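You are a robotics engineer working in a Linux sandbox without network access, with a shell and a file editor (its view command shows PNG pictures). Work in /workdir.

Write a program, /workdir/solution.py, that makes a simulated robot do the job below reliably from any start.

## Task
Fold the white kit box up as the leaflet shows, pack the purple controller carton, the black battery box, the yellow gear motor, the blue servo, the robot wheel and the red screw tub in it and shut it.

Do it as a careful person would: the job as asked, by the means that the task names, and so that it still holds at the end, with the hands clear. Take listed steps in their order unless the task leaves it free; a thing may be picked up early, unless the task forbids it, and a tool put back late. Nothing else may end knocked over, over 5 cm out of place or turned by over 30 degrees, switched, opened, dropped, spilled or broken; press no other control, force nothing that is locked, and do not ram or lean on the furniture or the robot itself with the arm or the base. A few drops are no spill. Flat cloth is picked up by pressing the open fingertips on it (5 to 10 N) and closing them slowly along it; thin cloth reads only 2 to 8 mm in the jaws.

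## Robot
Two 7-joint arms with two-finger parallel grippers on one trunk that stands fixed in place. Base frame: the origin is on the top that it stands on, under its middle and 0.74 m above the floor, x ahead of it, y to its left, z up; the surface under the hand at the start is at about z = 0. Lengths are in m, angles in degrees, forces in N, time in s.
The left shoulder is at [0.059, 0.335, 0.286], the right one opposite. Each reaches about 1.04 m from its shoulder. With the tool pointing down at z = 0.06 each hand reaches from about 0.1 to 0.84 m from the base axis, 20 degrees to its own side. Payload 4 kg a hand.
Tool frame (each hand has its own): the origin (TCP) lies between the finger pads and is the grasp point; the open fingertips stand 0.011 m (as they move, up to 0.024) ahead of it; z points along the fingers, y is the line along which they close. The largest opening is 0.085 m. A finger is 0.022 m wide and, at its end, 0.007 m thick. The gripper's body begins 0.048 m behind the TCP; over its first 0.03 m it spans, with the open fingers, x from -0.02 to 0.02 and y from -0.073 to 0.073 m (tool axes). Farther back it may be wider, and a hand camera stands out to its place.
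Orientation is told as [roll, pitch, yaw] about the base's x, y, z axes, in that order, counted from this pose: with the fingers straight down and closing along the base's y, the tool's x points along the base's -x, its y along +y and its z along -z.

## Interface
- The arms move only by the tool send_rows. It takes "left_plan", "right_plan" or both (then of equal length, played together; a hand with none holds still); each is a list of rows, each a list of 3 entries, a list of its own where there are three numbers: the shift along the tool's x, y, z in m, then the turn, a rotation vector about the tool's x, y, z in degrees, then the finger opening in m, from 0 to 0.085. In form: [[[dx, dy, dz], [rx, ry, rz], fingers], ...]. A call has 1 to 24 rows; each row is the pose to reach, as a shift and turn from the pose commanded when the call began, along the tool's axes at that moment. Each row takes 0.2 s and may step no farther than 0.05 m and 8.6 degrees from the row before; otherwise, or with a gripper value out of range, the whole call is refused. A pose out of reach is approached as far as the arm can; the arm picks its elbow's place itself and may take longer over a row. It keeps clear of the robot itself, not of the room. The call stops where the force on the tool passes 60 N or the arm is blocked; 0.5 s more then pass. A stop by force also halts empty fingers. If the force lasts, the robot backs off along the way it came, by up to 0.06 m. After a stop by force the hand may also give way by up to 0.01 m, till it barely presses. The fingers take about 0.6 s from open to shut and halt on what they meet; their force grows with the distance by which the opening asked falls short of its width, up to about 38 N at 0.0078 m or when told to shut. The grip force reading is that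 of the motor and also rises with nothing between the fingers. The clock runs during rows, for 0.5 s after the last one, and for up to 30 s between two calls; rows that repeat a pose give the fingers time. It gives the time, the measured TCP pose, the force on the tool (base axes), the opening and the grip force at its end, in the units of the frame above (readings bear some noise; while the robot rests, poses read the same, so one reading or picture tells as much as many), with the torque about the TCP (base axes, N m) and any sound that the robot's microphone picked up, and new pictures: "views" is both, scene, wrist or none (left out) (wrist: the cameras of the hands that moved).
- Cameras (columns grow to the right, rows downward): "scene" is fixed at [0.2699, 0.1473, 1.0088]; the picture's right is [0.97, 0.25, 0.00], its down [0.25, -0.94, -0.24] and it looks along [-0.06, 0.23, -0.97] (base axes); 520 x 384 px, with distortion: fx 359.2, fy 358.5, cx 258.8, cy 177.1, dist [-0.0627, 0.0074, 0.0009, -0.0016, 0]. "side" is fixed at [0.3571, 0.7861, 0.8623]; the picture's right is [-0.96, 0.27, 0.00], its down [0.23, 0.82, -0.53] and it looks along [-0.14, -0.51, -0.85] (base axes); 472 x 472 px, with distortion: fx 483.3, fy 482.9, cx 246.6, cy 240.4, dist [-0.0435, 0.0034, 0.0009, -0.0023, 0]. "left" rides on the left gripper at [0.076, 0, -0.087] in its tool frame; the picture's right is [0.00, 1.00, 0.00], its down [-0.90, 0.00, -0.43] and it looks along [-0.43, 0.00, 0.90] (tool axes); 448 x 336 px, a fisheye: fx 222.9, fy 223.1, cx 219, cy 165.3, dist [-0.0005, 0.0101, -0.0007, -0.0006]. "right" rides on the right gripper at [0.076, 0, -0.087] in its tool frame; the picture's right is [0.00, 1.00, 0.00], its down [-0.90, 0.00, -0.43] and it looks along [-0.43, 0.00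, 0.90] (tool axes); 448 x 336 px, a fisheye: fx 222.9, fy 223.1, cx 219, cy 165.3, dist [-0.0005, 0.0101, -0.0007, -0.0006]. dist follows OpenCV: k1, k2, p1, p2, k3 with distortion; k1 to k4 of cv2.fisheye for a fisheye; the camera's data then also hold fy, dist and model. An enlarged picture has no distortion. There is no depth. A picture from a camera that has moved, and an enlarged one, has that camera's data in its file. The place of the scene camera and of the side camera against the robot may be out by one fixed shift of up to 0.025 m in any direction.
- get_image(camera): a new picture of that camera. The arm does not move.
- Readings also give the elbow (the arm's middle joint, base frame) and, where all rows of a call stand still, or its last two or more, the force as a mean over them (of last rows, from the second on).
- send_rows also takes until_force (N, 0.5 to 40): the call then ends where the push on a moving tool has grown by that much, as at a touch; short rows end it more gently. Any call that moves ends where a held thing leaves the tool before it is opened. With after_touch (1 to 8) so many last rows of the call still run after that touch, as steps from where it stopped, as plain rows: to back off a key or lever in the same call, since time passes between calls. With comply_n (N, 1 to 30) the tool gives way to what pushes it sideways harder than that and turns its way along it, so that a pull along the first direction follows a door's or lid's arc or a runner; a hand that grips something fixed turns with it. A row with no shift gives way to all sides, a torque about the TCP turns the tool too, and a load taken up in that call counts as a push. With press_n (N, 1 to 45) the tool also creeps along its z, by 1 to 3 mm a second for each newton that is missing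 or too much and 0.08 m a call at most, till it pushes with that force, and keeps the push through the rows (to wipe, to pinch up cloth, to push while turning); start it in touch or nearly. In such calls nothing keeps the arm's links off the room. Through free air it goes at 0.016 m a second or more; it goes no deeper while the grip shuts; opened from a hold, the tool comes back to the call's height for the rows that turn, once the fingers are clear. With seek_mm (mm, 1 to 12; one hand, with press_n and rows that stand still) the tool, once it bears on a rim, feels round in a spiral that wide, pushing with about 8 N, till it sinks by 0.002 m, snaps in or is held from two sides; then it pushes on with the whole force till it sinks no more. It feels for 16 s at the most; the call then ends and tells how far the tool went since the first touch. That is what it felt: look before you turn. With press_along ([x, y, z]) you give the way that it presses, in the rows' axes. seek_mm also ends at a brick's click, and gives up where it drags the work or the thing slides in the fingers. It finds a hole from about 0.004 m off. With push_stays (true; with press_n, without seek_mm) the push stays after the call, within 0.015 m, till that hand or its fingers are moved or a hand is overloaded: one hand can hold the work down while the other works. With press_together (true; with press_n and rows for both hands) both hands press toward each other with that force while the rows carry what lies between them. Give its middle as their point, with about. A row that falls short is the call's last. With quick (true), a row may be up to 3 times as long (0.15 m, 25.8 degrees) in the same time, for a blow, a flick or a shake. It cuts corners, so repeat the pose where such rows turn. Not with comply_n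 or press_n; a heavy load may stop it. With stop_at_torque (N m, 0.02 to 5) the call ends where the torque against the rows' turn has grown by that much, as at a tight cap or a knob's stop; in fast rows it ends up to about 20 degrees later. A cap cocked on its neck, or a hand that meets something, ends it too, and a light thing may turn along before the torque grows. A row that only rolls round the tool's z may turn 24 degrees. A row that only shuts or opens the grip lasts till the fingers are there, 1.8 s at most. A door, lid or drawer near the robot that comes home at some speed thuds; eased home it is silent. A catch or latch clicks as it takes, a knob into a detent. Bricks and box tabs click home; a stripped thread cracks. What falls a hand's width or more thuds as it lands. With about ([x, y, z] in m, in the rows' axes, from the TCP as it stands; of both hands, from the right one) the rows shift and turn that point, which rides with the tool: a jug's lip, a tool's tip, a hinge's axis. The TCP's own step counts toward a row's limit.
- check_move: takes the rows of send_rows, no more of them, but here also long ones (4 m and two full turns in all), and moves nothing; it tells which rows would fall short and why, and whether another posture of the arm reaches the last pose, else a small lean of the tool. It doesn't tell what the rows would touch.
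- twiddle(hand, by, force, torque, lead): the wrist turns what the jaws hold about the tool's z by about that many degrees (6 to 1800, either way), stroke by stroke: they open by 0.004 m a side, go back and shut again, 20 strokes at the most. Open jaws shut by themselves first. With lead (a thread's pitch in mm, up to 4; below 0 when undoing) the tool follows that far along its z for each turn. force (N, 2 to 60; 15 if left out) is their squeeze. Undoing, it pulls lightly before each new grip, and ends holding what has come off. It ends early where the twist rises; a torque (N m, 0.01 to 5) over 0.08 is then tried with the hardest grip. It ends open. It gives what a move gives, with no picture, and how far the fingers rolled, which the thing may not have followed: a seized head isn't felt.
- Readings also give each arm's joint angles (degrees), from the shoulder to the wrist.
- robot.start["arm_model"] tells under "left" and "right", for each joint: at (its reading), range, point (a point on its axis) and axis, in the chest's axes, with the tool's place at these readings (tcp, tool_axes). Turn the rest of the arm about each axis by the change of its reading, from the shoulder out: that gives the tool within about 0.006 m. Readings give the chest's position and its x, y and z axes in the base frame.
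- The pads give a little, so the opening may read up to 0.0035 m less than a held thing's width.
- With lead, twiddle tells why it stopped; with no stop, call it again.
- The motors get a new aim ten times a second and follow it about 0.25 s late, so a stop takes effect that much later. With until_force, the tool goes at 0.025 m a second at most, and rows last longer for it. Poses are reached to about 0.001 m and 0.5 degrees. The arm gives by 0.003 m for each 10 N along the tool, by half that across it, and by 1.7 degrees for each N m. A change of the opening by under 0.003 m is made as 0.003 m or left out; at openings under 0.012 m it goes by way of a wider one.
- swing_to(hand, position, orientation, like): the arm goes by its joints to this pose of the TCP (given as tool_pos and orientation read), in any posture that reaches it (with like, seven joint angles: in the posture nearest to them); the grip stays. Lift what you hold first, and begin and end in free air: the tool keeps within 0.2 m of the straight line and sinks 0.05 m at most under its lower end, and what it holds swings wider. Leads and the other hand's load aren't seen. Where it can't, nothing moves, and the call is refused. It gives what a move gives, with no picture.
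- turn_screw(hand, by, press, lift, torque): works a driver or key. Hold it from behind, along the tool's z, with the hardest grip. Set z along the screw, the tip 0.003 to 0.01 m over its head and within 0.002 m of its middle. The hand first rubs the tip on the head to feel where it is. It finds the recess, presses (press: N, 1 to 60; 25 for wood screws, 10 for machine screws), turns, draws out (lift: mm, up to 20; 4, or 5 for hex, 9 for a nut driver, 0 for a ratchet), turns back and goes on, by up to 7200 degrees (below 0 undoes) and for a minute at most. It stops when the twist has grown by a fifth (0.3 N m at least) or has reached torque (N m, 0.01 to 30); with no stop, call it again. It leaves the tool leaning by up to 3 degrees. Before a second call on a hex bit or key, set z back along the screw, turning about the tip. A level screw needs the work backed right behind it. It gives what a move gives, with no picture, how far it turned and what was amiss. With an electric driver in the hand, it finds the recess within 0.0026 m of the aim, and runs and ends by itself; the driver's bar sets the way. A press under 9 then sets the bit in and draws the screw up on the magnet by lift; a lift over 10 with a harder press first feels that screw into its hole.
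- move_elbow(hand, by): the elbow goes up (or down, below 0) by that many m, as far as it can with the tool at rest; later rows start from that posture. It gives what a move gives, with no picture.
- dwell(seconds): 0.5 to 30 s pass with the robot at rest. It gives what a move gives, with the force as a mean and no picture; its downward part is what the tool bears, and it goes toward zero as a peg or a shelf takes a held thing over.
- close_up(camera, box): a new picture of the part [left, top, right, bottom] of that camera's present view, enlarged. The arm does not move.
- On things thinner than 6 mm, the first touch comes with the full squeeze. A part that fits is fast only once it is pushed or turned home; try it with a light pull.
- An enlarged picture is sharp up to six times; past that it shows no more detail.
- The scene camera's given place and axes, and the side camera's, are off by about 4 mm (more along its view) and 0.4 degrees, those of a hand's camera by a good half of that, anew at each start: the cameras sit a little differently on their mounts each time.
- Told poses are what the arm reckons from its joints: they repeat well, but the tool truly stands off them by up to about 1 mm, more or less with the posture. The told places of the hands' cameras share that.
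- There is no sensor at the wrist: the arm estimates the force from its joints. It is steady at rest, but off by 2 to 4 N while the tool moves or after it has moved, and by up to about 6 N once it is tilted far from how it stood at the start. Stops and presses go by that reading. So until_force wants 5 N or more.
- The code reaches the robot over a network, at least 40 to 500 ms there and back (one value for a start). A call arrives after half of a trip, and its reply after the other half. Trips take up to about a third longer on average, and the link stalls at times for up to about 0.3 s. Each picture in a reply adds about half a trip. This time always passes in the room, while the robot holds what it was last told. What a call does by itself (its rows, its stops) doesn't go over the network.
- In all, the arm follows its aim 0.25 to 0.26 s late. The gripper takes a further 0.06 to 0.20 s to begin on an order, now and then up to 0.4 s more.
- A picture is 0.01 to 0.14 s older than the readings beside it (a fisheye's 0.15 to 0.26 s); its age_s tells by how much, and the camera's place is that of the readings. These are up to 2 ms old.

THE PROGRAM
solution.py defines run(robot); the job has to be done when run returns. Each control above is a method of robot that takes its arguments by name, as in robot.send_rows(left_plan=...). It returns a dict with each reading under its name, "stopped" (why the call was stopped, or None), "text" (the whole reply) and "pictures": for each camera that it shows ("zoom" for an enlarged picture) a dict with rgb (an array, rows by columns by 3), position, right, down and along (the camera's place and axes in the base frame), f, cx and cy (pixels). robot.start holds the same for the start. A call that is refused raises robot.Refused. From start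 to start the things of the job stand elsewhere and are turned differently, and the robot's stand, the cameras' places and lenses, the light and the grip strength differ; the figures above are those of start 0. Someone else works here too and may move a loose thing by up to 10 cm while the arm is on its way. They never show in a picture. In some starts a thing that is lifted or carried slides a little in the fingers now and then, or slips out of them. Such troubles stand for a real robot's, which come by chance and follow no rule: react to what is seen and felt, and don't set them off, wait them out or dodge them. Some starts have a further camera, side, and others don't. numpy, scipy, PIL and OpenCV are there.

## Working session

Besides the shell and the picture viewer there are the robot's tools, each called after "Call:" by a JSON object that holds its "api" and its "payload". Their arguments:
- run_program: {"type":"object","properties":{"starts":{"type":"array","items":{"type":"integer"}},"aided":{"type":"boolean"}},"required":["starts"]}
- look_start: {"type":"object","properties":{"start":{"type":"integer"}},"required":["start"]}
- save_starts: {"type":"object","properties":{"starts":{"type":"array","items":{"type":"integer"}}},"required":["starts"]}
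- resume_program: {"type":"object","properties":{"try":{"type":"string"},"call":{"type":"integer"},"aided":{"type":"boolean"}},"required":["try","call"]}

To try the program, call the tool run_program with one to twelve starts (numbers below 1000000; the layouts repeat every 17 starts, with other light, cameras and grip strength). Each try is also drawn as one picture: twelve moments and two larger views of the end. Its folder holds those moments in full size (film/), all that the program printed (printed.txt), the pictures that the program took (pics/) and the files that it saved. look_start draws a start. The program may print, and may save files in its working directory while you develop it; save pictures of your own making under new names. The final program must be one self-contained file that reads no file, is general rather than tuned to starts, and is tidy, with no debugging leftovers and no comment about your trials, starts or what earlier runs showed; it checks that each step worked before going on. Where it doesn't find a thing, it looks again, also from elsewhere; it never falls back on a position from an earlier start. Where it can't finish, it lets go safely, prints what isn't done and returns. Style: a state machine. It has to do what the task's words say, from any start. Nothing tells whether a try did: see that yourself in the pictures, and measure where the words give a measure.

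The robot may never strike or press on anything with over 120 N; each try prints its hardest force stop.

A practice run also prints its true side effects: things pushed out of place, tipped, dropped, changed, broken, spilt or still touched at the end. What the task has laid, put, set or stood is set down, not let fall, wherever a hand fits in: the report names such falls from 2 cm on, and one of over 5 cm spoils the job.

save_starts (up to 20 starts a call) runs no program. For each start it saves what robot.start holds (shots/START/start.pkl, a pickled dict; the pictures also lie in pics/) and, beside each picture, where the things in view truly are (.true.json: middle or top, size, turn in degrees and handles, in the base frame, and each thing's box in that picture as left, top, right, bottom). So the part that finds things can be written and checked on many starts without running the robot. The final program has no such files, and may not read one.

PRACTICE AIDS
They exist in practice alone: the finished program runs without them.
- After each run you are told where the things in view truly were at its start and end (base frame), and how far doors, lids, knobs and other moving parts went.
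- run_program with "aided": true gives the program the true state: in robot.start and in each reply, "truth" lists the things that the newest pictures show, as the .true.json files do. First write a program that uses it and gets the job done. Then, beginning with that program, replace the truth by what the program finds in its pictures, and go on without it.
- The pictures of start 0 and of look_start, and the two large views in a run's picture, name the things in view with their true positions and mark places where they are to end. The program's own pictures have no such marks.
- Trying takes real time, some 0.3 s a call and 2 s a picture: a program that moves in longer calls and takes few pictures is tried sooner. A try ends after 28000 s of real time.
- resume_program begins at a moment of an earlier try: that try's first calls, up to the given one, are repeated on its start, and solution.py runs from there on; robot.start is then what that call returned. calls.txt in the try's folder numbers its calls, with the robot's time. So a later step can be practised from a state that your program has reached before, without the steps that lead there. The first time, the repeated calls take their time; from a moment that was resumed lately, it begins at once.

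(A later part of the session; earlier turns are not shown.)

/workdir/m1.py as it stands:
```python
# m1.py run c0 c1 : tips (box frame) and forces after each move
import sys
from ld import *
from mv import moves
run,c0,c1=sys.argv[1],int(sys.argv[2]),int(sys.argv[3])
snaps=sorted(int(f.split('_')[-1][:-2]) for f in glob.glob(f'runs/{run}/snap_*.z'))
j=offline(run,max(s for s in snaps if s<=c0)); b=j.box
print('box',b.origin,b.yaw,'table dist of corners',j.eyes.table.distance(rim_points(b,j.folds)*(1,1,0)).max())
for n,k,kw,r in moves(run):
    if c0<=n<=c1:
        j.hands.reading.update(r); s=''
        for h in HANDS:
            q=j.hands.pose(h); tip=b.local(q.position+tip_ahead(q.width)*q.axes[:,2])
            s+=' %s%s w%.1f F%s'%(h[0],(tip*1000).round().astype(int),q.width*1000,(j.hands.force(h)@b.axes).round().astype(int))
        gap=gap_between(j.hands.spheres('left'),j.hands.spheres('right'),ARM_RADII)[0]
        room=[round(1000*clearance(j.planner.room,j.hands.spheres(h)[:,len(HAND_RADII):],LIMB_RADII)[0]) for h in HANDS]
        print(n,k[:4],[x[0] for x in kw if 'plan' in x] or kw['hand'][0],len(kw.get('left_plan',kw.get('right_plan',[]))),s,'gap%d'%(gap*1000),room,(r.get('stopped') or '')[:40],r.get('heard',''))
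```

```bash
cd /workdir; cat src/33_steps.py; cat src/40_motion.py
```

```text
# ---------------------------------------------------------------- the steps of the job

def spots_on(name, xs, ys, price=0.0):
    middle = PANELS[name].outline.mean(0)
    return [(x, y, price + 0.02 * np.hypot(x - middle[0], y - middle[1])) for x in xs for y in ys]


FLOOR_SPOTS = spots_on("floor", (-0.075, -0.03, 0.03, 0.075), (-0.05, 0, 0.05))
BACK_SPOTS = spots_on("back wall", (-0.06, 0, 0.06), (0.105,), 0.004)
LID_SPOTS = spots_on("lid", (-0.075, -0.03, 0.03, 0.075), (0.15, 0.2, 0.25))

# The flat lid passes under the robot's feet, and its flaps must not be folded up round one of them.
OVER_LID = np.array([(x, y, 0.01) for x in (-0.04, 0, 0.04) for y in (0.14, 0.18, 0.22)])

SIDES = ("left side", "right side")
EARS = ("left front ear", "right front ear", "left back ear", "right back ear")
LID_FLAPS = ("left wing", "right wing", "tuck flap")
STAGES = (SIDES, EARS, ("front wall",), ("inner wall",), LID_FLAPS, ("back wall",), tuple(KINDS), ("lid",))
LEAST_ANGLES = {**dict.fromkeys(SIDES, 82), **dict.fromkeys(EARS, 62), "front wall": 30, "back wall": 12,
                "left wing": 79, "right wing": 79, "tuck flap": 48}
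LOCKED = dict.fromkeys(("wall top", "inner wall", "left front ear", "right front ear"), 90)


def outcomes(step):
    """The creases as a step may leave them; the last is how it should."""
    if step in SIDES:
        ears = [step[:-4] + end for end in ("front ear", "back ear")]
        return [{step: angle, **dict.fromkeys(ears, -38 * (angle > 50))} for angle in (0, 25, 45, 60, 73, 100, 86)]
    if step in ("front wall", "inner wall"):
        angles = {"front wall": ((0, 0, 0), (2, 12, 15), (15, 25, 10), (60, 35, 15), (45, 28, 10)),
                  "inner wall": ((45, 28, 10), (48, 45, 45), (65, 55, 60), (90, 85, 95))}[step]
        return [dict(zip(("front wall", "wall top", "inner wall"), three)) for three in angles]
    if step == "lid":
        angles = ((22, 0, 60), (42, 15, 60), (45, 42, 60), (66, 48, 60), (84, 52, 58), (85, 68, 62), (88, 80, 75),
                  (89, 91, 88))
        return [dict(zip(("back wall", "lid", "tuck flap"), three)) for three in angles]
    if step == "back wall":
        angles = ((0, 0), (0, 30), (22, 30), (48, 0), (35, 0), (22, 11), (22, 0))
        return [{"back wall": wall, "lid": lid} for wall, lid in angles]
    angles = {"ear": (-40, -20, 0, 25, 50, 115, 88), "wing": (0, 25, 50, 70, 105, 90), "flap": (0, 25, 40, 85, 65)}
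    return [{step: angle} for angle in angles.get(step.split()[-1], ())] or [{}]


def made(step, folds):
    """Whether the creases show that a step has worked. A side that leans out would lift its ears over the wall."""
    if step == "inner wall":
        return folds["front wall"] > 78 and folds["wall top"] + folds["inner wall"] > 150
    if step == "lid":
        return folds["back wall"] > 80 and folds["back wall"] + folds["lid"] > 168
    return folds[step] > LEAST_ANGLES[step]


class Step:
    """What a step asks for: the options of the working and the holding hand, and the room that the card sweeps."""

    def __init__(self, name, folds, misses=0):
        self.name, words = name, name.split()
        if name in KINDS:
            changes = [{"floor": 0}]
            self.work, self.hold = stowing_strokes(KINDS[name], GRIP_LEANS, folds), None
        elif name in EARS:
            changes = [{name: angle} for angle in (-45, 0, 45, 90, 135, 175)]
            self.work = ear_strokes(*words[:2], folds)
            self.hold = holds(FLOOR_SPOTS + BACK_SPOTS, swept_blocks(folds, changes))
        elif name == "front wall":
            changes = [{"front wall": angle, "wall top": bend, "inner wall": 0.4 * bend}
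                       for angle, bend in ((0, 12), (0, 50), (12, 12), (45, 50), (90, 50))]
            self.work, self.hold = curl_strokes(folds, misses), holds(FLOOR_SPOTS, swept_blocks(folds, changes))
        elif name == "inner wall":
            changes = [{"front wall": 90, "wall top": angle, "inner wall": angle} for angle in (20, 45, 65, 90)]
            self.work, self.hold = lock_strokes(folds), seating_holds(swept_blocks(folds, changes))
        elif name == "back wall":
            changes = [{"floor": 0, "back wall": angle, "lid": 5} for angle in (0, 8, 30, 50, 70, 90)]
            self.work, self.hold = raise_strokes(folds), wall_holds(folds)
        elif name == "lid":
            changes = [{"floor": 0, "back wall": angle, "lid": 5} for angle in (12, 30, 50, 70, 90)]
            self.work, self.hold = shut_strokes(folds), tuck_strokes()
        else:
            changes = [{name: angle} for angle in (20, 55, 90, 135, 172)]
            if name in SIDES:
                changes += [outcomes(name)[-1], {name: 165, words[0] + " front ear": -80, words[0] + " back ear": -80}]
            self.work = flatten_strokes(name, folds, misses)
            self.hold = holds(FLOOR_SPOTS if name in SIDES else LID_SPOTS, swept_blocks(folds, changes))
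        sweep = [rim_points(Frame(), {**folds, **change}, moved_by=change) for change in changes]
        self.sweep = np.concatenate(sweep + [OVER_LID] * (name in LID_FLAPS))
        self.backing = PANELS[name if name in SIDES + LID_FLAPS + ("front wall",) else "floor"].outline
        self.rough = self.work.thinned(16), self.hold and self.hold.thinned(110)


# ---------------------------------------------------------------- moving the hands

MOST_ROWS, ROW_TURN = 24, 8.0
TOUCH_FORCE, JAMMING_FORCE = 12, 25


def between(a, b, share):
    twist = Rotation.from_matrix(a.axes.T @ b.axes).as_rotvec()
    axes = a.axes @ Rotation.from_rotvec(twist * share).as_matrix()
    return Pose(a.position + (b.position - a.position) * share, axes, a.width + (b.width - a.width) * share, b.pace)


def rows_needed(a, b):
    twist = np.degrees(Rotation.from_matrix(a.axes.T @ b.axes).magnitude())
    way = np.linalg.norm(b.position - a.position) + abs(b.width - a.width) / 2
    return max(1, int(np.ceil(max(way / b.pace, twist / ROW_TURN) - 1e-6)))


class Hands:
    """Both arms: what they read, what they were last told, and how they get about."""

    def __init__(self, robot, planner):
        self.robot, self.planner = robot, planner
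        self.reading, self.aim, self.clicks = dict(robot.start), {}, 0
        for hand in HANDS:
            self.aim[hand] = self.pose(hand)

    def note(self, reply):
        self.reading.update(reply)
        self.clicks += str(reply.get("heard", "")).count("click")
        return reply

    def pose(self, hand):
        axes = Rotation.from_euler("xyz", self.reading[hand + "_orientation"], degrees=True).as_matrix() @ TOOL_DOWN
        return Pose(np.array(self.reading[hand + "_tool_pos"]), axes, np.clip(self.width(hand), 0, WIDEST))

    def width(self, hand):
        return self.reading[hand + "_width"]

    def force(self, hand):
        return np.array(self.reading[hand + "_wrist_force"])

    def joints(self):
        return {hand: np.radians(self.reading[hand + "_joint angles"]) for hand in HANDS}

    def spheres(self, hand):
        return self.planner.arms[hand].spheres(self.joints()[hand][None], self.pose(hand).width)

    def settle(self, hand):
        self.aim[hand] = self.pose(hand)._replace(width=self.aim[hand].width)

    def follow(self, ways, may_stop=False, **options):
        """Take the hands through their lists of poses together; True unless the robot stopped on the way.

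        A stop also ends the other hand's push, so that is taken up again where the way goes on."""
        rows, last = [], {hand: self.aim[hand] for hand in ways}
        for goals in zip(*ways.values()):
            goals = {hand: self.loaded(hand, goal) for hand, goal in zip(ways, goals)}
            count = max(rows_needed(last[hand], goal) for hand, goal in goals.items())
            rows += [{hand: between(last[hand], goal, (i + 1) / count) for hand, goal in goals.items()}
                     for i in range(count)]
            last = goals
        while rows:
            batch = rows[:MOST_ROWS]
            plans = {hand + "_plan": [self.row(self.aim[hand], row[hand]) for row in batch] for hand in ways}
            reply = self.note(self.robot.send_rows(**plans, **options))
            self.aim.update(batch[-1])
            stop, short = reply["stopped"] or "", any("out of reach" in key for key in reply)
            if not stop and not short:
                rows = rows[MOST_ROWS:]
                continue
            idle = {hand: [self.aim[hand]] for hand in HANDS if hand not in ways}
            for hand in HANDS if stop else ways:
                self.settle(hand)
            if may_stop and not short:
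                return False
            if "left the tool" not in stop:
                raise Trouble(stop or "a pose is out of reach")
            self.follow(idle)
            rest = rows[int(re.search(r"row (\d+)", stop).group(1)):] or rows[-1:]
            return self.follow({hand: [row[hand] for row in rest] for hand in ways}, **options)
        return True

    @staticmethod
    def row(origin, pose):
        shift = origin.axes.T @ (pose.position - origin.position)
        twist = Rotation.from_matrix(origin.axes.T @ pose.axes).as_rotvec(degrees=True)
        return [shift.round(5).tolist(), twist.round(3).tolist(), float(np.clip(pose.width, 0, WIDEST))]

    def shift(self, hand, by, pace=FAST, **options):
        aim = self.aim[hand]
        return self.follow({hand: [aim._replace(position=aim.position + by, pace=pace)]}, **options)

    def set_jaws(self, hand, width):
        if abs(width - self.aim[hand].width) > 0.002:
            self.follow({hand: [self.aim[hand]._replace(width=width, pace=FAST)]})

    def feel_down(self, hand, pose):
        """Go down to a pose unless something is in the way; gives the height that was left."""
        self.follow({hand: [pose]}, may_stop=True, until_force=TOUCH_FORCE)
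        return self.aim[hand].position[2] - pose.position[2]

    def loaded(self, hand, pose):
        """The aim at which the hand bears straight down at a pose with its load."""
        if not pose.load:
            return pose
        give = self.planner.arms[hand].give(self.joints()[hand])
        return pose._replace(position=pose.position - pose.load * give @ Z, load=0.0)

    def swing(self, hand, joints, splits=2):
        """Swing to a posture; where the arm finds no way, take it in halves and at last by rows."""
        position, axes = (a[0] for a in self.planner.arms[hand].forward(joints[None])[:2])
        angles = Rotation.from_matrix(axes @ TOOL_DOWN).as_euler("xyz", degrees=True)
        try:
            reply = self.note(self.robot.swing_to(hand=hand, position=position.tolist(), orientation=angles.tolist(),
                                                  like=np.degrees(joints).round(2).tolist()))
        except self.robot.Refused:
            if not splits:
                self.follow({hand: [Pose(position, axes, self.aim[hand].width, 0.025)]})
                return
            self.swing(hand, (self.joints()[hand] + joints) / 2, splits - 1)
            self.swing(hand, joints, splits - 1)
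            return
        self.settle(hand)
        if reply["stopped"]:
            raise Trouble(reply["stopped"])

    def orders(self, goals, obstacles, keep_off):
        """Lists of (hand, posture) that end in the goals, with an idle arm clear of the work; the plainest first."""
        now, idle = self.joints(), [hand for hand in HANDS if hand not in goals]
        in_the_way = {hand for hand in idle if gap_between(self.spheres(hand), keep_off[OTHER[hand]], ARM_RADII) < 0.03}
        rests = {hand: self.planner.rests(hand, now, obstacles, np.r_[self.spheres(OTHER[hand]), keep_off[OTHER[hand]]])
                 for hand in HANDS}
        beginnings = [[]] + [[(hand, rests[hand][i])] for i in range(3) for hand in HANDS if i < len(rests[hand])]
        if all(rests.values()):
            beginnings += [[(hand, rests[hand][-1]) for hand in order] for order in (HANDS, HANDS[::-1])]
        return [first + [(hand, goals[hand]) for hand in order]
                for first in beginnings for order in itertools.permutations(goals)
                if in_the_way <= set(dict(first)) and not (first and first[-1][0] == order[0] and len(goals) > 1)]

    def itinerary(self, orders, widths, obstacles):
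        """The swings, one arm at a time, for the first order that has free ways."""
        for rounds, order in itertools.product((0, 40, 400), orders):
            joints, swings = self.joints(), []
            for hand, goal in order:
                other = self.planner.arms[OTHER[hand]].spheres(joints[OTHER[hand]][None], widths[OTHER[hand]])
                postures = Router(self.planner, hand, joints[hand], goal, widths[hand], obstacles, other).route(rounds)
                if postures is None:
                    break
                joints[hand] = goal
                swings.append((hand, postures))
            else:
                return swings
        raise Trouble("no free way for the arms")

    def bring(self, choices, frame, obstacles):
        """Take the hands to where their strokes begin."""
        starts = {choice.hand: choice.stroke.placed(frame).poses()[0] for choice in choices}
        goals = {c.hand: self.planner.arms[c.hand].refine(c.joints[0], *starts[c.hand][:2]) for c in choices}
        widths = {hand: max(self.pose(hand).width, starts.get(hand, self.aim[hand]).width) for hand in HANDS}
        keep_off = {**{hand: self.spheres(hand) for hand in HANDS}, **{c.hand: c.spheres for c in choices}}
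        try:
            for hand, postures in self.itinerary(self.orders(goals, obstacles, keep_off), widths, obstacles):
                for joints in postures:
                    if np.abs(joints - self.joints()[hand]).max() > 0.03:
                        self.swing(hand, joints)
            self.follow({hand: [pose._replace(pace=FAST)] for hand, pose in starts.items()})
        except Trouble:
            for hand, goal in goals.items():
                self.planner.shunned[hand].append(goal)
            raise
```

```bash
cd /workdir; sed -n 150,427p src/20_planner.py
```

```text
    """A way for the fingertips: rows of x, y, z, opening, pace (m a row) and, where it bears down, the force;
    the tool's axes for all rows or for each; in the note, among other things, the slices of its named parts."""

    def __init__(self, rows, axes, price=0.0, **note):
        self.rows = np.array([(*row, 0.0)[:6] for row in rows], float)
        self.axes, self.price, self.note = np.broadcast_to(axes, (len(rows), 3, 3)), price, note

    def placed(self, frame):
        return Stroke(np.c_[frame(self.rows[:, :3]), self.rows[:, 3:]], frame.axes @ self.axes, self.price, **self.note)

    @property
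    def positions(self):
        return self.rows[:, :3] - tip_ahead(self.rows[:, 3:4]) * self.axes[:, :, 2]

    def poses(self, *parts):
        poses = [Pose(p, axes, *row[3:]) for p, axes, row in zip(self.positions, self.axes, self.rows)]
        return [pose for part in parts for pose in poses[self.note[part]]] if parts else poses

    def key_rows(self, apart=0.03):
        """The rows that stand for the whole way."""
        marks, keys = np.c_[self.rows[:, :4], 0.1 * self.axes[:, :, 2]], {0, len(self.rows) - 1}
        while True:
            distance = np.linalg.norm(marks[:, None] - marks[sorted(keys)], axis=-1).min(1)
            if distance.max() < apart:
                return sorted(keys)
            keys.add(int(distance.argmax()))


Pose = collections.namedtuple("Pose", "position axes width pace load", defaults=[FAST, 0.0])


class Options:
    """Strokes of one kind in the frame of the work, stacked for trying them all at once."""

    def __init__(self, strokes):
        keys = strokes[0].key_rows()
        self.strokes = np.array(strokes, object)
        self.positions = np.array([stroke.positions[keys] for stroke in strokes])
        self.axes = np.array([stroke.axes[keys] for stroke in strokes])
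        self.prices = np.array([stroke.price for stroke in strokes])
        self.spheres = hand_spheres(self.positions, self.axes, [stroke.rows[keys, 3] for stroke in strokes])
        self.room = (self.spheres[..., TIPS + 2:, 2] - HAND_RADII[TIPS + 2:]).min((1, 2)) + 0.012

    def avoiding(self, obstacles, keys=slice(None), allowance=0.016, weight=1):
        """Take obstacles into account that keep their place in the frame of the work."""
        gap = clearance(obstacles, self.spheres[:, keys], HAND_RADII)
        self.room = np.minimum(self.room, weight * gap.min(1) + allowance)
        return self

    def over(self, table, frame):
        """The options whose fingertips come down well within the table."""
        backed = copy.copy(self)
        backed.room = np.minimum(self.room, -table.distance(frame(self.spheres[:, 1:, 0]) * (1, 1, 0)).max(1) - 0.006)
        return backed

    def thinned(self, count):
        """A few of the options that differ most from each other."""
        good = np.flatnonzero(self.room > LEAST_ROOM)
        marks = self.spheres[good, -1][:, [0, 16, 17]].reshape(len(good), 9)
        chosen, distance = [], 1.0 - self.prices[good]
        while len(chosen) < min(count, len(good)):
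            chosen.append(np.argmax(distance - 4 * self.prices[good]))
            distance = np.minimum(distance, np.linalg.norm(marks - marks[chosen[-1]], axis=1))
        few, index = copy.copy(self), good[chosen]
        for name in ("strokes", "positions", "axes", "prices", "spheres", "room"):
            setattr(few, name, getattr(self, name)[index])
        return few

    def carried(self, frames):
        """The options in the base frame, with their last pose taken along through frames and lifted off there."""
        moving = copy.copy(self)
        parts = [(frames[0], slice(None)), *((frame, slice(-1, None)) for frame in frames[1:]), (frames[-1], slice(1))]
        moving.positions = np.concatenate([frame(self.positions[:, part]) for frame, part in parts], 1)
        moving.axes = np.concatenate([frame.axes @ self.axes[:, part] for frame, part in parts], 1)
        moving.spheres = np.concatenate([frame(self.spheres[:, part]) for frame, part in parts], 1)
        return moving


ENOUGH_ROOM, SWING_ROOM, LEAST_ROOM, HIGHEST_HAND = 0.03, 0.022, 0.008, 0.82
SWIVELS = np.radians([0, -18, 18, -38, 38])

# A stroke (in the frame of the work) as one arm can follow it.
Choice = collections.namedtuple("Choice", "hand stroke joints spheres room price")


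def merit(room, price):
    return np.minimum(room, ENOUGH_ROOM) - price


class Survey:
    """The choices that one arm has, the best first."""

    def __init__(self, hand, *columns):
        self.hand, self.columns = hand, columns
        self.strokes, self.joints, self.spheres, self.room, self.price = columns

    def __len__(self):
        return len(self.room)

    def __getitem__(self, i):
        return Choice(self.hand, *(column[i] for column in self.columns))

    def only(self, index):
        return Survey(self.hand, *(column[index] for column in self.columns))

    def spread(self, most, apart):
        """The first choices that differ clearly in fingertip, wrist, camera or elbow."""
        marks = self.spheres[:, -1, [0, 16, 17, len(HAND_RADII) + 5]] * np.array([1, 1, 0.6, 0.5])[:, None]
        marks = np.concatenate([marks, self.spheres[:, 1, [0, 16]]], 1)
        free, chosen = np.ones(len(marks), bool), []
        while free.any() and len(chosen) < most:
            chosen.append(np.argmax(free))
            free &= np.linalg.norm(marks - marks[chosen[-1]], axis=-1).max(-1) > apart
        return self.only(chosen)

    def partner(self, other):
        """The choice that goes best with one of the other arm, and the merit of the two."""
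        gap = gap_between(self.spheres, other.spheres, ARM_RADII).min(1) - 0.008
        merits = merit(np.minimum(np.minimum(self.room, other.room), gap), self.price + other.price)
        return merits.max(), self[merits.argmax()]


class Planner:
    """Chooses hands, leans and elbows that keep clear of the room and of each other."""

    def __init__(self, start):
        self.arms = {hand: Arm(hand, start) for hand in HANDS}
        self.things, self.shunned = {}, {hand: [] for hand in HANDS}
        self.random = np.random.default_rng(0)

    def without(self, *names):
        """The same planner, blind to things that are to be touched."""
        other = copy.copy(self)
        other.things = {name: thing for name, thing in self.things.items() if name not in names}
        return other

    @property
    def room(self):
        return list(self.things.values())

    def round_arm(self, hand):
        """All that stands still round an arm, apart from its own base."""
        return self.room + POLE + ARM_BASE[OTHER[hand]]

    def survey(self, hand, options, frame, joints_now=None):
        """All that one arm can do of the options."""
        index = np.flatnonzero(options.room > LEAST_ROOM)
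        hands = frame(options.spheres[index])
        room = np.minimum(options.room[index], clearance(self.room + STAND, hands, HAND_RADII).min(1, initial=1))
        keep = room > LEAST_ROOM
        count = len(SWIVELS)
        index, hands, room = (np.repeat(a[keep], count, 0) for a in (index, hands, room))
        swivel = np.tile(SWIVELS, len(index) // count)
        joints, limbs, slack = self.arms[hand].inverse(
            frame(options.positions[index]), frame.axes @ options.axes[index], swivel[:, None])
        jumps = np.abs(np.diff(joints, axis=1)).max((1, 2), initial=0)
        room = np.minimum(room, np.minimum(slack.min(1, initial=1), 0.1 * (1.1 - jumps)))
        keep = room > LEAST_ROOM
        index, hands, room, swivel, joints, limbs = (a[keep] for a in (index, hands, room, swivel, joints, limbs))
        room = np.minimum(room, clearance(self.round_arm(hand), limbs, LIMB_RADII).min(1, initial=1))
        price = options.prices[index] + 0.004 * np.abs(swivel)
        if joints_now is not None:
            price = price + 0.002 * np.abs(joints[:, 0] - joints_now[hand]).max(-1, initial=0)
            for posture in self.shunned[hand]:
                price = price + 0.01 * np.exp(-np.sum((joints[:, 0] - posture) ** 2, -1) / 0.6)
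        order = np.argsort(-merit(room, price))
        survey = Survey(hand, options.strokes[index], joints, np.concatenate([hands, limbs], -2), room, price)
        return survey.only(order[room[order] > LEAST_ROOM])

    def alone(self, options, frame, joints_now=None, hands=HANDS):
        """The best way for a single hand, or None."""
        surveys = [self.survey(hand, options, frame, joints_now) for hand in hands]
        return max((survey[0] for survey in surveys if survey), key=lambda c: merit(c.room, c.price), default=None)

    def together(self, work, hold, frame, joints_now=None, tries=8):
        """The best working and holding hand for a step: (merit, worker, holder), or None."""
        best = None
        for hand in HANDS:
            workers = self.survey(hand, work, frame, joints_now)
            if not workers:
                continue
            holders = self.survey(OTHER[hand], hold, frame, joints_now)
            if not holders:
                continue
            workers, holders = (survey.spread(25 * tries, 0.02) for survey in (workers, holders))
            for worker in workers.spread(tries, 0.07):
                if best and merit(worker.room, worker.price) < best[0]:
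                    break
                holder = holders.partner(worker)[1]
                value, worker = workers.partner(holder)
                if value + worker.price + holder.price > LEAST_ROOM and (not best or value > best[0]):
                    best = (value, worker, holder)
        return best

    def gaps(self, hand, joints, width, obstacles, other):
        """How much room an arm has in each of some postures."""
        spheres = self.arms[hand].spheres(joints, width)
        gripper, upper_arm = spheres[:, :len(HAND_RADII)], spheres[:, len(HAND_RADII):len(HAND_RADII) + 4]
        own = np.linalg.norm(gripper[:, :, None] - upper_arm[:, None], axis=-1) - HAND_RADII[:, None] - LIMB_RADII[3]
        return np.minimum.reduce([
            clearance(self.round_arm(hand) + obstacles, spheres, ARM_RADII), own.min((1, 2)),
            gap_between(spheres, other, ARM_RADII) - 0.008, clearance(ARM_BASE[hand], gripper, HAND_RADII),
            (spheres[..., 2] - ARM_RADII).min(-1) - 0.02, HIGHEST_HAND - gripper[..., 2].max(-1)])

    def rests(self, hand, joints_now, obstacles, keep_off):
        """Raised postures that are out of the way: the handiest, then those that are farther off."""
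        now = joints_now[hand]
        joints = np.radians([(j1, j2, 0, j4, 0, min(180 - j2 - j4, 100), 0) for j1 in range(-160, 161, 16)
                             for j2, j4 in ((-35, 120), (-15, 100), (5, 85), (20, 70))]) + now * np.eye(7)[6]
        gap = self.gaps(hand, joints, WIDEST, obstacles, keep_off)
        apart = gap_between(self.arms[hand].spheres(joints, WIDEST), keep_off, ARM_RADII)
        costs = np.abs(joints - now).max(1) - 6 * np.minimum(gap, 0.08) + 99 * (gap < 0.035)
        picks = dict.fromkeys(np.argmin(costs - 10 * np.minimum(apart, wanted)) for wanted in (0.1, 0.2, 0.35))
        return [joints[i] for i in picks if gap[i] >= 0.035]


class Router:
    """Finds an arm's way between two postures, while the other arm stands still."""

    def __init__(self, planner, hand, start, goal, *scene):
        self.arm, self.random, self.ends = planner.arms[hand], planner.random, np.array([start, goal])
        self.gaps = lambda joints: planner.gaps(hand, joints, *scene)
        self.end_gaps = self.gaps(self.ends)

    def towards(self, a, b):
        """The last free posture on the straight way from a to b."""
        way = np.linspace(a, b, int(np.abs(b - a).sum() / 0.06) + 3)
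        off_ends = np.abs(way[:, None] - self.ends).max(-1)
        blocked = self.gaps(way) < np.minimum((self.end_gaps - 0.003 + 0.04 * off_ends).min(1), SWING_ROOM)
        return way[max(blocked.argmax() - 2, 0)] if blocked.any() else b

    def grow(self, rounds):
        """Grow a tree of postures from each end till the two meet; each posture is kept with its way from the root."""
        trees = [[[end]] for end in self.ends]
        for count in range(rounds):
            end = self.ends[count // 2 % 2]
            aim = end + self.random.uniform(0, 1) * (self.ends.mean(0) - end)
            aim = aim + self.random.normal(0, 0.4 + min(count / 150, 0.8), 7) - 0.15 * vec(0, 1, 0, 1, 0, 0, 0)
            aim, ways = np.clip(aim, 0.12 - JOINT_LIMITS, JOINT_LIMITS - 0.12), []
            aim[3] = max(aim[3], 0.3)
            for tree in trees[::(-1) ** count]:
                way = tree[np.argmin(np.linalg.norm([way[-1] for way in tree] - aim, axis=1))]
                reached = self.towards(way[-1], aim)
                ways.append(way + [reached])
                if np.abs(reached - way[-1]).max() > 0.08:
                    tree.append(ways[-1])
                met, aim = reached is aim, reached
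            if met:
                return (ways[0] + ways[1][-2::-1])[::(-1) ** count]
        return None

    def shortened(self, way):
        for _ in range(40):
            marks = np.r_[0, np.cumsum(np.linalg.norm(np.diff(way, axis=0), axis=1) + 1e-9)]
            cuts = np.sort(np.clip(self.random.uniform(-0.3, 1.3, 2), 0, 1)) * marks[-1]
            a, b = np.array([np.interp(cuts, marks, angles) for angles in np.transpose(way)]).T
            kept = way[:np.sum(marks < cuts[0])] + [a, b] + way[np.sum(marks <= cuts[1]):]
            if len(kept) <= len(way) and self.towards(a, b) is b:
                way = kept
        return way

    def legs(self, a, b):
        """A straight way in parts over which the tool neither strays nor sinks much."""
        tips = self.arm.forward(np.linspace(a, b, 9))[0]
        stray = np.linalg.norm(tips - np.linspace(tips[0], tips[-1], 9), axis=1).max()
        if stray < 0.15 and min(tips[0, 2], tips[-1, 2]) - tips[:, 2].min() < 0.03:
            return [b]
        return self.legs(a, (a + b) / 2) + self.legs((a + b) / 2, b)

    def route(self, rounds):
        """Postures to swing through, or None."""
        way = list(self.ends)
        if self.end_gaps[1] < 0:
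            return None
        if self.towards(*way) is not way[1]:
            way = self.grow(rounds)
            way = way and self.shortened(way)
        return way and [posture for a, b in zip(way, way[1:]) for posture in self.legs(a, b)]
```

```bash
cd /workdir; ls runs | grep 079; grep -n "" runs/079_start1008/log.txt | tail -70 | cut -c1-220
```

```text
079_start1003
079_start1006
079_start1008
079_start1010
079_start1011
079_start1012
079_start1013
079_start1014
079_start1015
079_start1016
079_start1019
079_start194
97:     leriscsi seen box 156,139,125 d0.7 err -0.5,-1.1,-0.4 lbe=90/100 rfe=90/98
98:   -> OK lbe=90/100 rfe=90/98 pinch 0.0067 moved 1,0  votes [-613 -573 -626 -406 -326 -219    0]
99:FOLD front wall t=596 call=280 m12 l z[0.4 0. ] x[ 0. -1.] @[ -22 -207] | r z[ 0.2 -0.2] x[0.7 0.7] @[30 50]
100:     lerisc seen box 155,139,125 d0.6 err -0.2,-0.4,-0.4 lbe=90/100
101:     le seen box 155,139,125 d1.1 err -0.2,-0.4,-0.4 lbe=90/100 rfe=90/98
102:CHECK front wall t=633 call=293 
103:     leriscsi seen box 154,138,125 d0.7 err -0.1,0.2,-0.5 wt=45/32
104:   -> OK fw=34/39 wt=45/32 iw=5/10 pinch None moved 0,0  votes [-15661 -14838 -12238  -4191      0]
105:SLIDE inner wall t=633 call=297 
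106:     move ('right', {'wall': 'left side'}, 17, array([0.12 , 0.139]), 71)
107:     risc seen box 154,138,125 d0.7 err -0.3,0.4,-0.4 wt=45/32 rfe=90/98
108:     risc seen box 119,136,70 d0.9 err -2.0,-0.6,0.3 wt=44/32 iw=4/10 rfe=90/98
109:   cpu slide 8
110:SLIDE inner wall t=666 call=309 
111:     move ('right', {'wall': 'right side'}, 3, array([0.12 , 0.137]), 75)
112:     risc seen box 119,137,70 d0.7 err -1.3,-0.4,0.4 wt=44/32 iw=4/10 rfe=90/98
113:     risc seen box 120,135,75 d1.0 err -1.2,-0.4,0.4 wt=43/32 iw=4/10 rfe=90/98
114:   cpu slide 8
115:FOLD inner wall t=689 call=318 m-2 r z[-0.2  0. ] x[1. 0.] @[  60 -105] | l z[ 0.3 -0. ] x[-0. -1.] @[-15  45]
116:     rilesc seen box 120,135,75 d0.7 err -0.9,-0.4,0.4 wt=43/32 iw=2/10
117:     ri seen box 119,136,75 d1.0 err -0.6,0.2,0.3 wt=42/32 iw=1/10
118:LOCK inner wall t=711 call=328 
119:inner wall: a pose is out of reach
120:RECOVER inner wall t=719 call=330 
121:CHECK inner wall t=727 call=334 
122:     leriscsi seen box 119,133,75 d0.8 err -0.7,-0.9,0.3 
123:   -> FAILED fw=44/? wt=32/? iw=13/? pinch None moved 3,0  votes [    0 -3393 -4810 -9878]
124:SLIDE inner wall t=731 call=339 
125:     move ('right', {'wall': 'right side'}, 7, array([0.155, 0.133]), 95)
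126:     risc seen box 119,132,75 d0.7 err -0.9,-0.9,0.3 
127:     risc seen box 154,132,95 d0.9 err -0.2,0.5,0.1 
128:   cpu slide 9
129:SLIDE inner wall t=759 call=349 
130:     move ('right', {'wall': 'right side'}, 3, array([0.172, 0.15 ]), 90)
131:     risc seen box 154,132,95 d0.8 err -0.2,0.6,0.1 
132:     risc seen box 171,150,90 d1.0 err 0.1,1.1,0.1 
133:   cpu slide 10
134:SLIDE inner wall t=782 call=358 
135:     move ('right', {'wall': 'right side'}, 3, array([0.154, 0.132]), 95)
136:     risc seen box 171,150,90 d0.8 err 0.1,1.1,0.2 
137:     risc seen box 154,132,95 d0.9 err 0.1,0.6,0.0 
138:   cpu slide 9
139:SLIDE inner wall t=804 call=366 
140:     move ('right', {'wall': 'right side'}, 3, array([0.163, 0.141]), 90)
141:     risc seen box 154,132,95 d0.8 err 0.1,0.6,0.0 
142:     risc seen box 164,140,90 d1.0 err -0.7,0.7,0.1 
143:   cpu slide 9
144:SLIDE inner wall t=824 call=374 
145:     move ('right', {'wall': 'right side'}, 2, array([0.173, 0.149]), 90)
146:     risc seen box 164,140,90 d0.8 err -0.6,0.8,0.1 
147:     risc seen box 172,148,90 d1.0 err 0.1,0.3,0.1 
148:   cpu slide 10
149:SLIDE inner wall t=845 call=382 
150:     move ('right', {'wall': 'right side'}, 3, array([0.155, 0.13 ]), 95)
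151:     risc seen box 172,148,90 d0.8 err 0.2,0.4,0.1 
152:     risc seen box 154,129,94 d1.0 err -0.4,0.3,-0.1 
153:   cpu slide 9
154:SLIDE inner wall t=866 call=390 
155:     move ('right', {'wall': 'right side'}, 3, array([0.172, 0.147]), 90)
156:     risc seen box 154,129,94 d0.8 err -0.3,0.4,-0.1 
157:     risc seen box 172,146,89 d1.0 err -0.2,0.7,-0.4 
158:   cpu slide 9
159:SLIDE inner wall t=890 call=399 
160:     move ('right', {'wall': 'right side'}, 3, array([0.155, 0.129]), 95)
161:     risc seen box 172,146,89 d0.8 err -0.1,0.7,-0.4 
162:     risc seen box 154,128,94 d1.0 err 0.2,0.2,-0.6 
163:   cpu slide 9
164:GIVE_UP inner wall t=911 call=407 
165:Not done: inner wall, left wing, right wing, tuck flap, back wall, purple controller carton, black battery box, yellow gear motor, blue servo, robot wheel, red screw tub, lid
166:END t=918
```

```bash
cd /workdir; sed -n 1,149p src/20_planner.py; python3 m1.py 079_start1008 326 331; sed -n 328,332p runs/079_start1008/calls.txt | cut -c1-500
```

```text
# ---------------------------------------------------------------- arms and their planning

UPPER_ARM, FOREARM, WRIST_TO_TCP = 0.4208, 0.3143, 0.3095
ARM_FOOT = {"left": (0.06, 0.33), "right": (0.06, -0.33)}
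SHOULDER_Z = 0.286
JOINT_LIMITS = np.radians([175, 126, 175, 145, 175, 117, 175])
JOINT_GIVE, TOOL_GIVE = vec(1.1, 1.2, 0.75, 0.9, 0, 0, 0) / 1000, 0.00027
FINGER_HALF_WIDTH, FINGER_THICKNESS, WIDEST = 0.011, 0.007, 0.085
FAST, EASY, SLOW, CREEP = 0.04, 0.012, 0.005, 0.003
MAST = Frame((0, 0, 0.115), turn(Y, -15.6))
POLE = [Post(0, 0, 0.047, 0, 0.085), Block(MAST, vec(-0.019, -0.019, 0), vec(0.019, 0.022, 1.0)),
        Block(Frame(), vec(-0.115, -0.035, 0.07), vec(0.055, 0.03, 0.115))]
ARM_BASE = {hand: [Post(x, y, 0.049, 0, 0.2), Post(x, y, 0.068, 0.2, 0.335)] for hand, (x, y) in ARM_FOOT.items()}
STAND = POLE + ARM_BASE["left"] + ARM_BASE["right"]

# The hand and wrist as spheres in the tool's frame: x, y, z, radius.
HAND_BODY = np.array([
    (0, 0, -0.088, 0.036), (0, 0, -0.12, 0.041), (0, 0, -0.155, 0.042), (0, 0, -0.195, 0.042),
    (0, 0, -0.235, 0.043), (0, 0, -0.272, 0.046), (0, 0, -WRIST_TO_TCP, 0.056), (0.082, 0, -0.095, 0.024),
    (0.062, -0.028, -0.15, 0.023), (0.062, 0.028, -0.15, 0.023), (-0.046, 0, -0.108, 0.024)])
TIPS = 4
UPPER_STEPS, FORE_STEPS = np.linspace(0.25, 1, 6), np.linspace(0.18, 0.84, 5)
LIMB_RADII = np.r_[0.07, 0.07, 0.06, 0.052, 0.052, 0.066, np.full(5, 0.048)]
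HAND_RADII = np.r_[np.repeat([0.009, 0.011, 0.014, 0.019, 0.017], 2), HAND_BODY[:, 3]]
ARM_RADII = np.r_[HAND_RADII, LIMB_RADII]


def tip_ahead(width):
    """How far the fingertips stand ahead of the TCP at this opening."""
    sine = (width / 2 - 0.0057) / 0.0575
    return 0.011 + 0.0575 * (np.sqrt(1 - sine * sine) - 0.7654)


def hand_spheres(position, axes, width):
    """Centres of the hand's spheres; the first TIPS of them are the fingertips."""
    width = np.asarray(width, float)
    half, tip, opening = width / 2, tip_ahead(width), width / WIDEST
    finger = [(half + 0.002, tip - 0.009), (half + 0.004, tip - 0.024), (half + 0.013, tip - 0.042),
              (half * 0.6 + 0.024, tip - 0.062), (0.049 + 0.007 * opening, -0.064 - 0.02 * opening)]
    local = np.stack([np.stack([0 * y, s * y, z], -1) for y, z in finger for s in (-1, 1)], -2)
    body = np.broadcast_to(HAND_BODY[:, :3], width.shape + (len(HAND_BODY), 3))
    return np.concatenate([local, body], -2) @ np.swapaxes(axes, -1, -2) + position[..., None, :]


def limb_spheres(shoulder, elbow, wrist):
    upper = shoulder + UPPER_STEPS[:, None] * (elbow - shoulder)[..., None, :]
    fore = elbow[..., None, :] + FORE_STEPS[:, None] * (wrist - elbow)[..., None, :]
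    return np.concatenate([upper, fore], -2)


def gap_between(spheres, others, other_radii):
    """The least distance of each arm posture (spheres) from a cloud of other spheres."""
    a, b = spheres.reshape(-1, 3).astype(np.float32), others.reshape(-1, 3).astype(np.float32)
    squares = (a * a).sum(1)[:, None] + (b * b).sum(1) - 2 * a @ b.T
    reach = np.resize(other_radii, len(b)).astype(np.float32)
    nearest = (np.sqrt(np.maximum(squares, 0)) - reach).min(1)
    return (nearest.reshape(spheres.shape[:-1]) - ARM_RADII).min(-1)


def signed_angle(a, b, axis):
    return np.arctan2(dot(np.cross(a, b), axis), dot(a, b))


class Arm:
    """Kinematics of one arm."""

    def __init__(self, hand, start):
        model, chest = start["arm_model"][hand], np.array(start["chest position"])
        self.hand, self.shoulder = hand, vec(*ARM_FOOT[hand], SHOULDER_Z)
        self.zero, self.points = np.radians(model["at"]), np.array(model["point"]) + chest
        self.pivots, self.tcp = unit(np.array(model["axis"])), np.array(model["tcp"]) + chest
        self.tool = Rotation.from_matrix(np.array(model["tool_axes"]).T).as_matrix()
        twist = -np.sign(self.pivots[0, 2])
        self.signs = vec(twist, 1, twist, 1, twist, 1, twist)

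    def forward(self, joints):
        """TCP, tool axes and each joint's point and axis for rows of joint angles."""
        count = len(joints)
        axes, shift, points, pivots = np.tile(np.eye(3), (count, 1, 1)), np.zeros((count, 3)), [], []
        for point, pivot, angles in zip(self.points, self.pivots, (joints - self.zero).T):
            points.append(axes @ point + shift)
            pivots.append(axes @ pivot)
            axes = axes @ Rotation.from_rotvec(angles[:, None] * pivot).as_matrix()
            shift = points[-1] - axes @ point
        return axes @ self.tcp + shift, axes @ self.tool, np.stack(points, 1), np.stack(pivots, 1)

    def give(self, joints):
        """How far the tool yields for each newton (3 by 3) in this posture."""
        tcp, _, points, pivots = (a[0] for a in self.forward(joints[None]))
        levers = np.cross(pivots, tcp - points).T
        return (levers * JOINT_GIVE) @ levers.T + TOOL_GIVE * np.eye(3)

    def spheres(self, joints, width):
        position, axes, points, _ = self.forward(joints)
        return np.concatenate([hand_spheres(position, axes, np.full(len(joints), width)),
                               limb_spheres(self.shoulder, points[:, 3], points[:, 5])], -2)

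    def posture(self, wrist, axes, swivel):
        """Near joint angles and the elbow's place, for an elbow turned so far from its highest place."""
        span = np.linalg.norm(wrist - self.shoulder, axis=-1, keepdims=True)
        line, reach = unit(wrist - self.shoulder), np.clip(span, 0.15, UPPER_ARM + FOREARM - 1e-3)
        side = unit(np.cross(Z, line))
        out = np.cos(swivel)[..., None] * np.cross(line, side) + np.sin(swivel)[..., None] * side
        along = (UPPER_ARM ** 2 - FOREARM ** 2 + reach ** 2) / (2 * reach)
        elbow = self.shoulder + along * line + np.sqrt(np.maximum(UPPER_ARM ** 2 - along ** 2, 0)) * out
        upper, fore, tool = unit(elbow - self.shoulder), unit(wrist - elbow), axes[..., 2]
        pivot4 = unit(np.cross(upper, fore))
        pivot2, pivot6 = unit(np.cross(Z, upper)), unit(np.cross(fore, tool))
        pivot2 = pivot2 * np.where(dot(pivot2, pivot4) < -0.3, -1, 1)[..., None]
        pivot6 = pivot6 * np.where(dot(pivot6, pivot4) < -0.3, -1, 1)[..., None]
        return self.signs * np.stack([
            np.arctan2(pivot2[..., 0], pivot2[..., 1]), signed_angle(Z, upper, pivot2),
            signed_angle(pivot2, pivot4, upper), signed_angle(upper, fore, pivot4),
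            signed_angle(pivot4, pivot6, fore), signed_angle(fore, tool, pivot6),
            signed_angle(pivot6, -axes[..., 1], tool)], -1), elbow

    def inverse(self, position, axes, swivel):
        """For ways of poses: near joint angles, the limbs' spheres and the room left in the joints (as a length).

        The elbow drifts from its first swivel as it does in rows, where the joints move as little as they can."""
        wrist = position - axes[..., 2] * WRIST_TO_TCP
        joints, elbow = self.posture(wrist, axes, swivel)
        for _ in range(min(joints.shape[1] - 1, 2)):
            swing = wrap(self.posture(wrist, axes, swivel + 0.05)[0] - joints, 2 * np.pi) / 0.05
            swing, steps = (swing[:, 1:] + swing[:, :-1]) / 2, wrap(np.diff(joints, axis=1), 2 * np.pi)
            swivel = swivel + np.pad(np.cumsum(-dot(swing, steps) / dot(swing, swing), 1), ((0, 0), (1, 0)))
            joints, elbow = self.posture(wrist, axes, swivel)
        room = ((JOINT_LIMITS - np.abs(joints)) * (0.1, 0.1, 0.1, 0.2, 0.1, 0.15, 0.09)).min(-1)
        room = np.minimum(room, UPPER_ARM + FOREARM - 0.008 - np.linalg.norm(wrist - self.shoulder, axis=-1))
        room = np.minimum(room, 0.1 * (joints[..., 5] * np.sign(joints[..., :1, 5]) - 0.2))
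        return joints, limb_spheres(self.shoulder, elbow, wrist), room

    def refine(self, joints, position, axes):
        """The joint angles next to these that reach the pose exactly."""
        for _ in range(8):
            tcp, tool, points, pivots = (a[0] for a in self.forward(joints[None]))
            error = np.r_[position - tcp, 0.3 * Rotation.from_matrix(axes @ tool.T).as_rotvec()]
            jacobian = np.r_[np.cross(pivots, tcp - points).T, 0.3 * pivots.T]
            joints = joints + jacobian.T @ np.linalg.solve(jacobian @ jacobian.T + 2e-4 * np.eye(6), error)
        return joints


def in_parts(**parts):
    """The rows of named parts in one list, and each part's slice of it."""
    ends = dict(zip(parts, itertools.accumulate(map(len, parts.values()))))
    return sum(parts.values(), []), {name: slice(ends[name] - len(rows), ends[name]) for name, rows in parts.items()}


class Stroke:
box [0.1201 0.1358 0.    ] 75.43271523032111 table dist of corners 0.05531232362235167
327 send ['l'] 7  l[-14  45   2] w0.0 F[-4 -1 18] r[  60 -150  133] w0.0 F[ 0  2 -2] gap107 [271, 39]  
329 send ['r'] 24  l[-14  45   2] w0.0 F[-3 -1 18] r[ 61 -56  79] w0.0 F[0 0 0] gap26 [271, 36]  
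330 send ['r'] 24  l[-14  45   2] w0.0 F[-3 -1 18] r[ 61 -50  72] w0.0 F[0 1 0] gap21 [271, 36]  
331 send ['r'] 1  l[-14  45   2] w0.0 F[-3 -1 18] r[ 61 -50  72] w19.7 F[ 0  0 -1] gap21 [271, 36]  
328 712.0 s get_image
329 717.9 s send_rows
330 719.5 s send_rows
331 720.7 s send_rows
332 722.5 s send_rows
```

```bash
cd /workdir; grep -n "def lock_strokes" -A62 src/30_strokes.py; cat q47.py
```

```text
139:def lock_strokes(folds):
140-    """One finger rolls the inner wall over the ears, the other keeps the front wall up, and the jaws shut the two.
141-
142-    An open finger curls up when its back is pushed, so the jaws stay shut till the inner wall is nearly level.
143-    The way is that of the inner finger's pad: outward, up, the opening, the tool's slant and the pace."""
144-    if folds.get("wall top", 0) + folds.get("inner wall", 0) < CURLED_OVER:
145-        straddle = [(0.075, 0.13, 0, 0, FAST), (0.075, 0.068, 0, 0, FAST), (0.03, 0.076, 0, 0, SLOW),
146-                    (0.003, 0.083, 0, 0, SLOW), (-0.018, 0.076, 0, 0, SLOW), (-0.028, 0.064, 0, 0, SLOW),
147-                    (-0.028, 0.063, 0.062, 0, SLOW), (-0.032, 0.045, 0.062, 0, SLOW), (-0.032, 0.045, 0.047, 0, CREEP)]
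148-    else:
149-        straddle = [(-0.024, 0.14, 0.084, 26, FAST), (-0.024, 0.07, 0.084, 26, EASY), (-0.072, 0.082, 0.084, 26, SLOW),
150-                    (-0.039, 0.066, 0.047, 26, SLOW)]
151-    way, parts = in_parts(
152-        straddle=straddle,
153-        tuck=[(-0.034, 0.044, 0.038, 0, SLOW), (-0.031, 0.023, 0.035, 0, SLOW), (-0.022, 0.013, 0.026, 0, SLOW),
154-              (-0.015, 0.009, 0.018, 0, CREEP)],
155-        squeeze=[(-0.002, 0.009, 0, 0, SLOW)] * 4, ease=[(-0.0045, 0.009, 0.005, 0, FAST)],
156-        release=[(-0.0125, 0.009, 0.02, 0, SLOW)] * 2, leave=[(-0.0125, HOVER, 0.02, 0, 0.02)])
157-    strokes = []
158-    for along, lean, facing in itertools.product((0, -0.03, 0.03, -0.06, 0.06), LEANS, (1, -1)):
159-        upright = turn(X, lean) @ tool_axes(-Z, facing * Y)
160-        rows = [(*(vec(pad, along, up + corner_drop(upright)) + turn(Y, slant) @ X * width / 2), width, pace)
161-                for pad, up, width, slant, pace in way]
162-        axes = [turn(Y, slant) @ upright for *_, slant, _ in way]
163-        stroke = Stroke(rows, axes, lean_price(lean, 55) + 0.03 * abs(along), **parts)
164-        strokes.append(stroke.placed(PANELS["front wall"].hinge))
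165-    moving = [other for other in PANELS if carried_by(other, ["front wall"]) or "front ear" in other]
166-    return Options(strokes).avoiding(standing_blocks(Frame(), folds, but=moving))
167-
168-
169-def seating_holds(obstacles):
170-    """Hold the floor down, then press on the inner edge of the front wall's top, which sends the tabs home."""
171-    floor_holds, strokes = ((0.015, 0.045, 22, 0), (0.015, 0.045, 22, -14), (0, 0.05, 10, 20), (0.04, 0.035, 15, 0)), []
172-    for end, lean, slant, roll in itertools.product((1, -1), (0, 15, 30, 42), (-3, -15), range(0, 360, 90)):
173-        rolled = turn(Z, roll) @ TOOL_DOWN
174-        top = vec(end * 0.08, -0.072, 0.0546 + corner_drop(turn(Y, lean) @ rolled))
175-        for x, y, aside, back in floor_holds:
176-            low = turn(Y, end * min(lean, aside)) @ turn(X, slant - back) @ rolled
177-            high = turn(Y, end * lean) @ turn(X, slant) @ rolled
178-            hold = flat_press(end * x, y, low)
179-            rows, parts = in_parts(
180-                hold=hold, cross=hold[1::-1] + [(*(top + 0.04 * Z), 0, 0.025)], hover=[(*(top + 0.006 * Z), 0, EASY)],
181-                touch=[(*top, 0, SLOW, STEADYING_FORCE)], seat=[(*top, 0, SLOW, SEATING_FORCE)] * 3,
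182-                leave=[(*(top + 0.06 * Z), 0, 0.02)])
183-            axes = [low] * (len(hold) + 2) + [high] * (len(rows) - len(hold) - 2)
184-            strokes.append(Stroke(rows, axes, lean_price(lean, 80) + lean_price(slant, 35), **parts))
185-    return Options(strokes).avoiding(obstacles, keys=slice(2))
186-
187-
188-def wall_grips(folds):
189-    """Ways to take hold of a standing wall; the front wall is held gently, or its tabs would work loose."""
190-    walls = [(name, along) for name in SIDES if folds.get(name, 0) > 60 for along in (0, -0.04, 0.04)]
191-    walls += [("front wall", along) for along in (0, -0.06, 0.06) if folds.get("inner wall", 0) > 80]
192-    strokes = []
193-    for (name, along), lean, facing in itertools.product(walls, (0, -18, 18, -36, 36), (1, -1)):
194-        out, shut, price = (-0.0024, 0.004, 0.005) if name == "front wall" else (0.0, 0.0, 0.0)
195-        rows = [(out, along, HOVER, 0.036, FAST), (out, along, 0.026, 0.036, EASY), (out, along, 0.026, shut, SLOW)]
196-        axes, price = turn(X, lean) @ tool_axes(-Z, facing * Y), price + lean_price(lean, 70) + 0.05 * abs(along)
197-        strokes.append(Stroke(rows, axes, price, wall=name).placed(PANELS[name].hinge))
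198-    held = {name for name, _ in walls} | {"inner wall", "wall top"}
199-    return Options(strokes).avoiding(standing_blocks(Frame(), folds, but=held)) if strokes else None
200-
201-
from ld import *
for call in (297,309,318,339,349,358,374):
    j=offline('079_start1008',call); b=j.box; n='inner wall'
    st=Step(n,j.folds); ah=j.placer.ahead[n]
    f=lambda p: p and round(p[0]*1000,1)
    print(call,b.origin[:2].round(3),round(b.yaw),'slides',j.slides,{ab(k):round(v) for k,v in j.folds.items() if abs(v)>3})
    print('   actual+joints',f(j.placer.plan(st,b,j.hands.joints())),'actual',f(j.placer.plan(st,b)),'nominal+joints',f(j.placer.plan(ah,b,j.hands.joints())),'nominal',f(j.placer.plan(ah,b)),'rough',f(j.placer.plan(ah,b,rough=True)),
      'n',(st.work.room>LEAST_ROOM).sum(),(st.hold.room>LEAST_ROOM).sum(),(ah.work.room>LEAST_ROOM).sum(),(ah.hold.room>LEAST_ROOM).sum())
```

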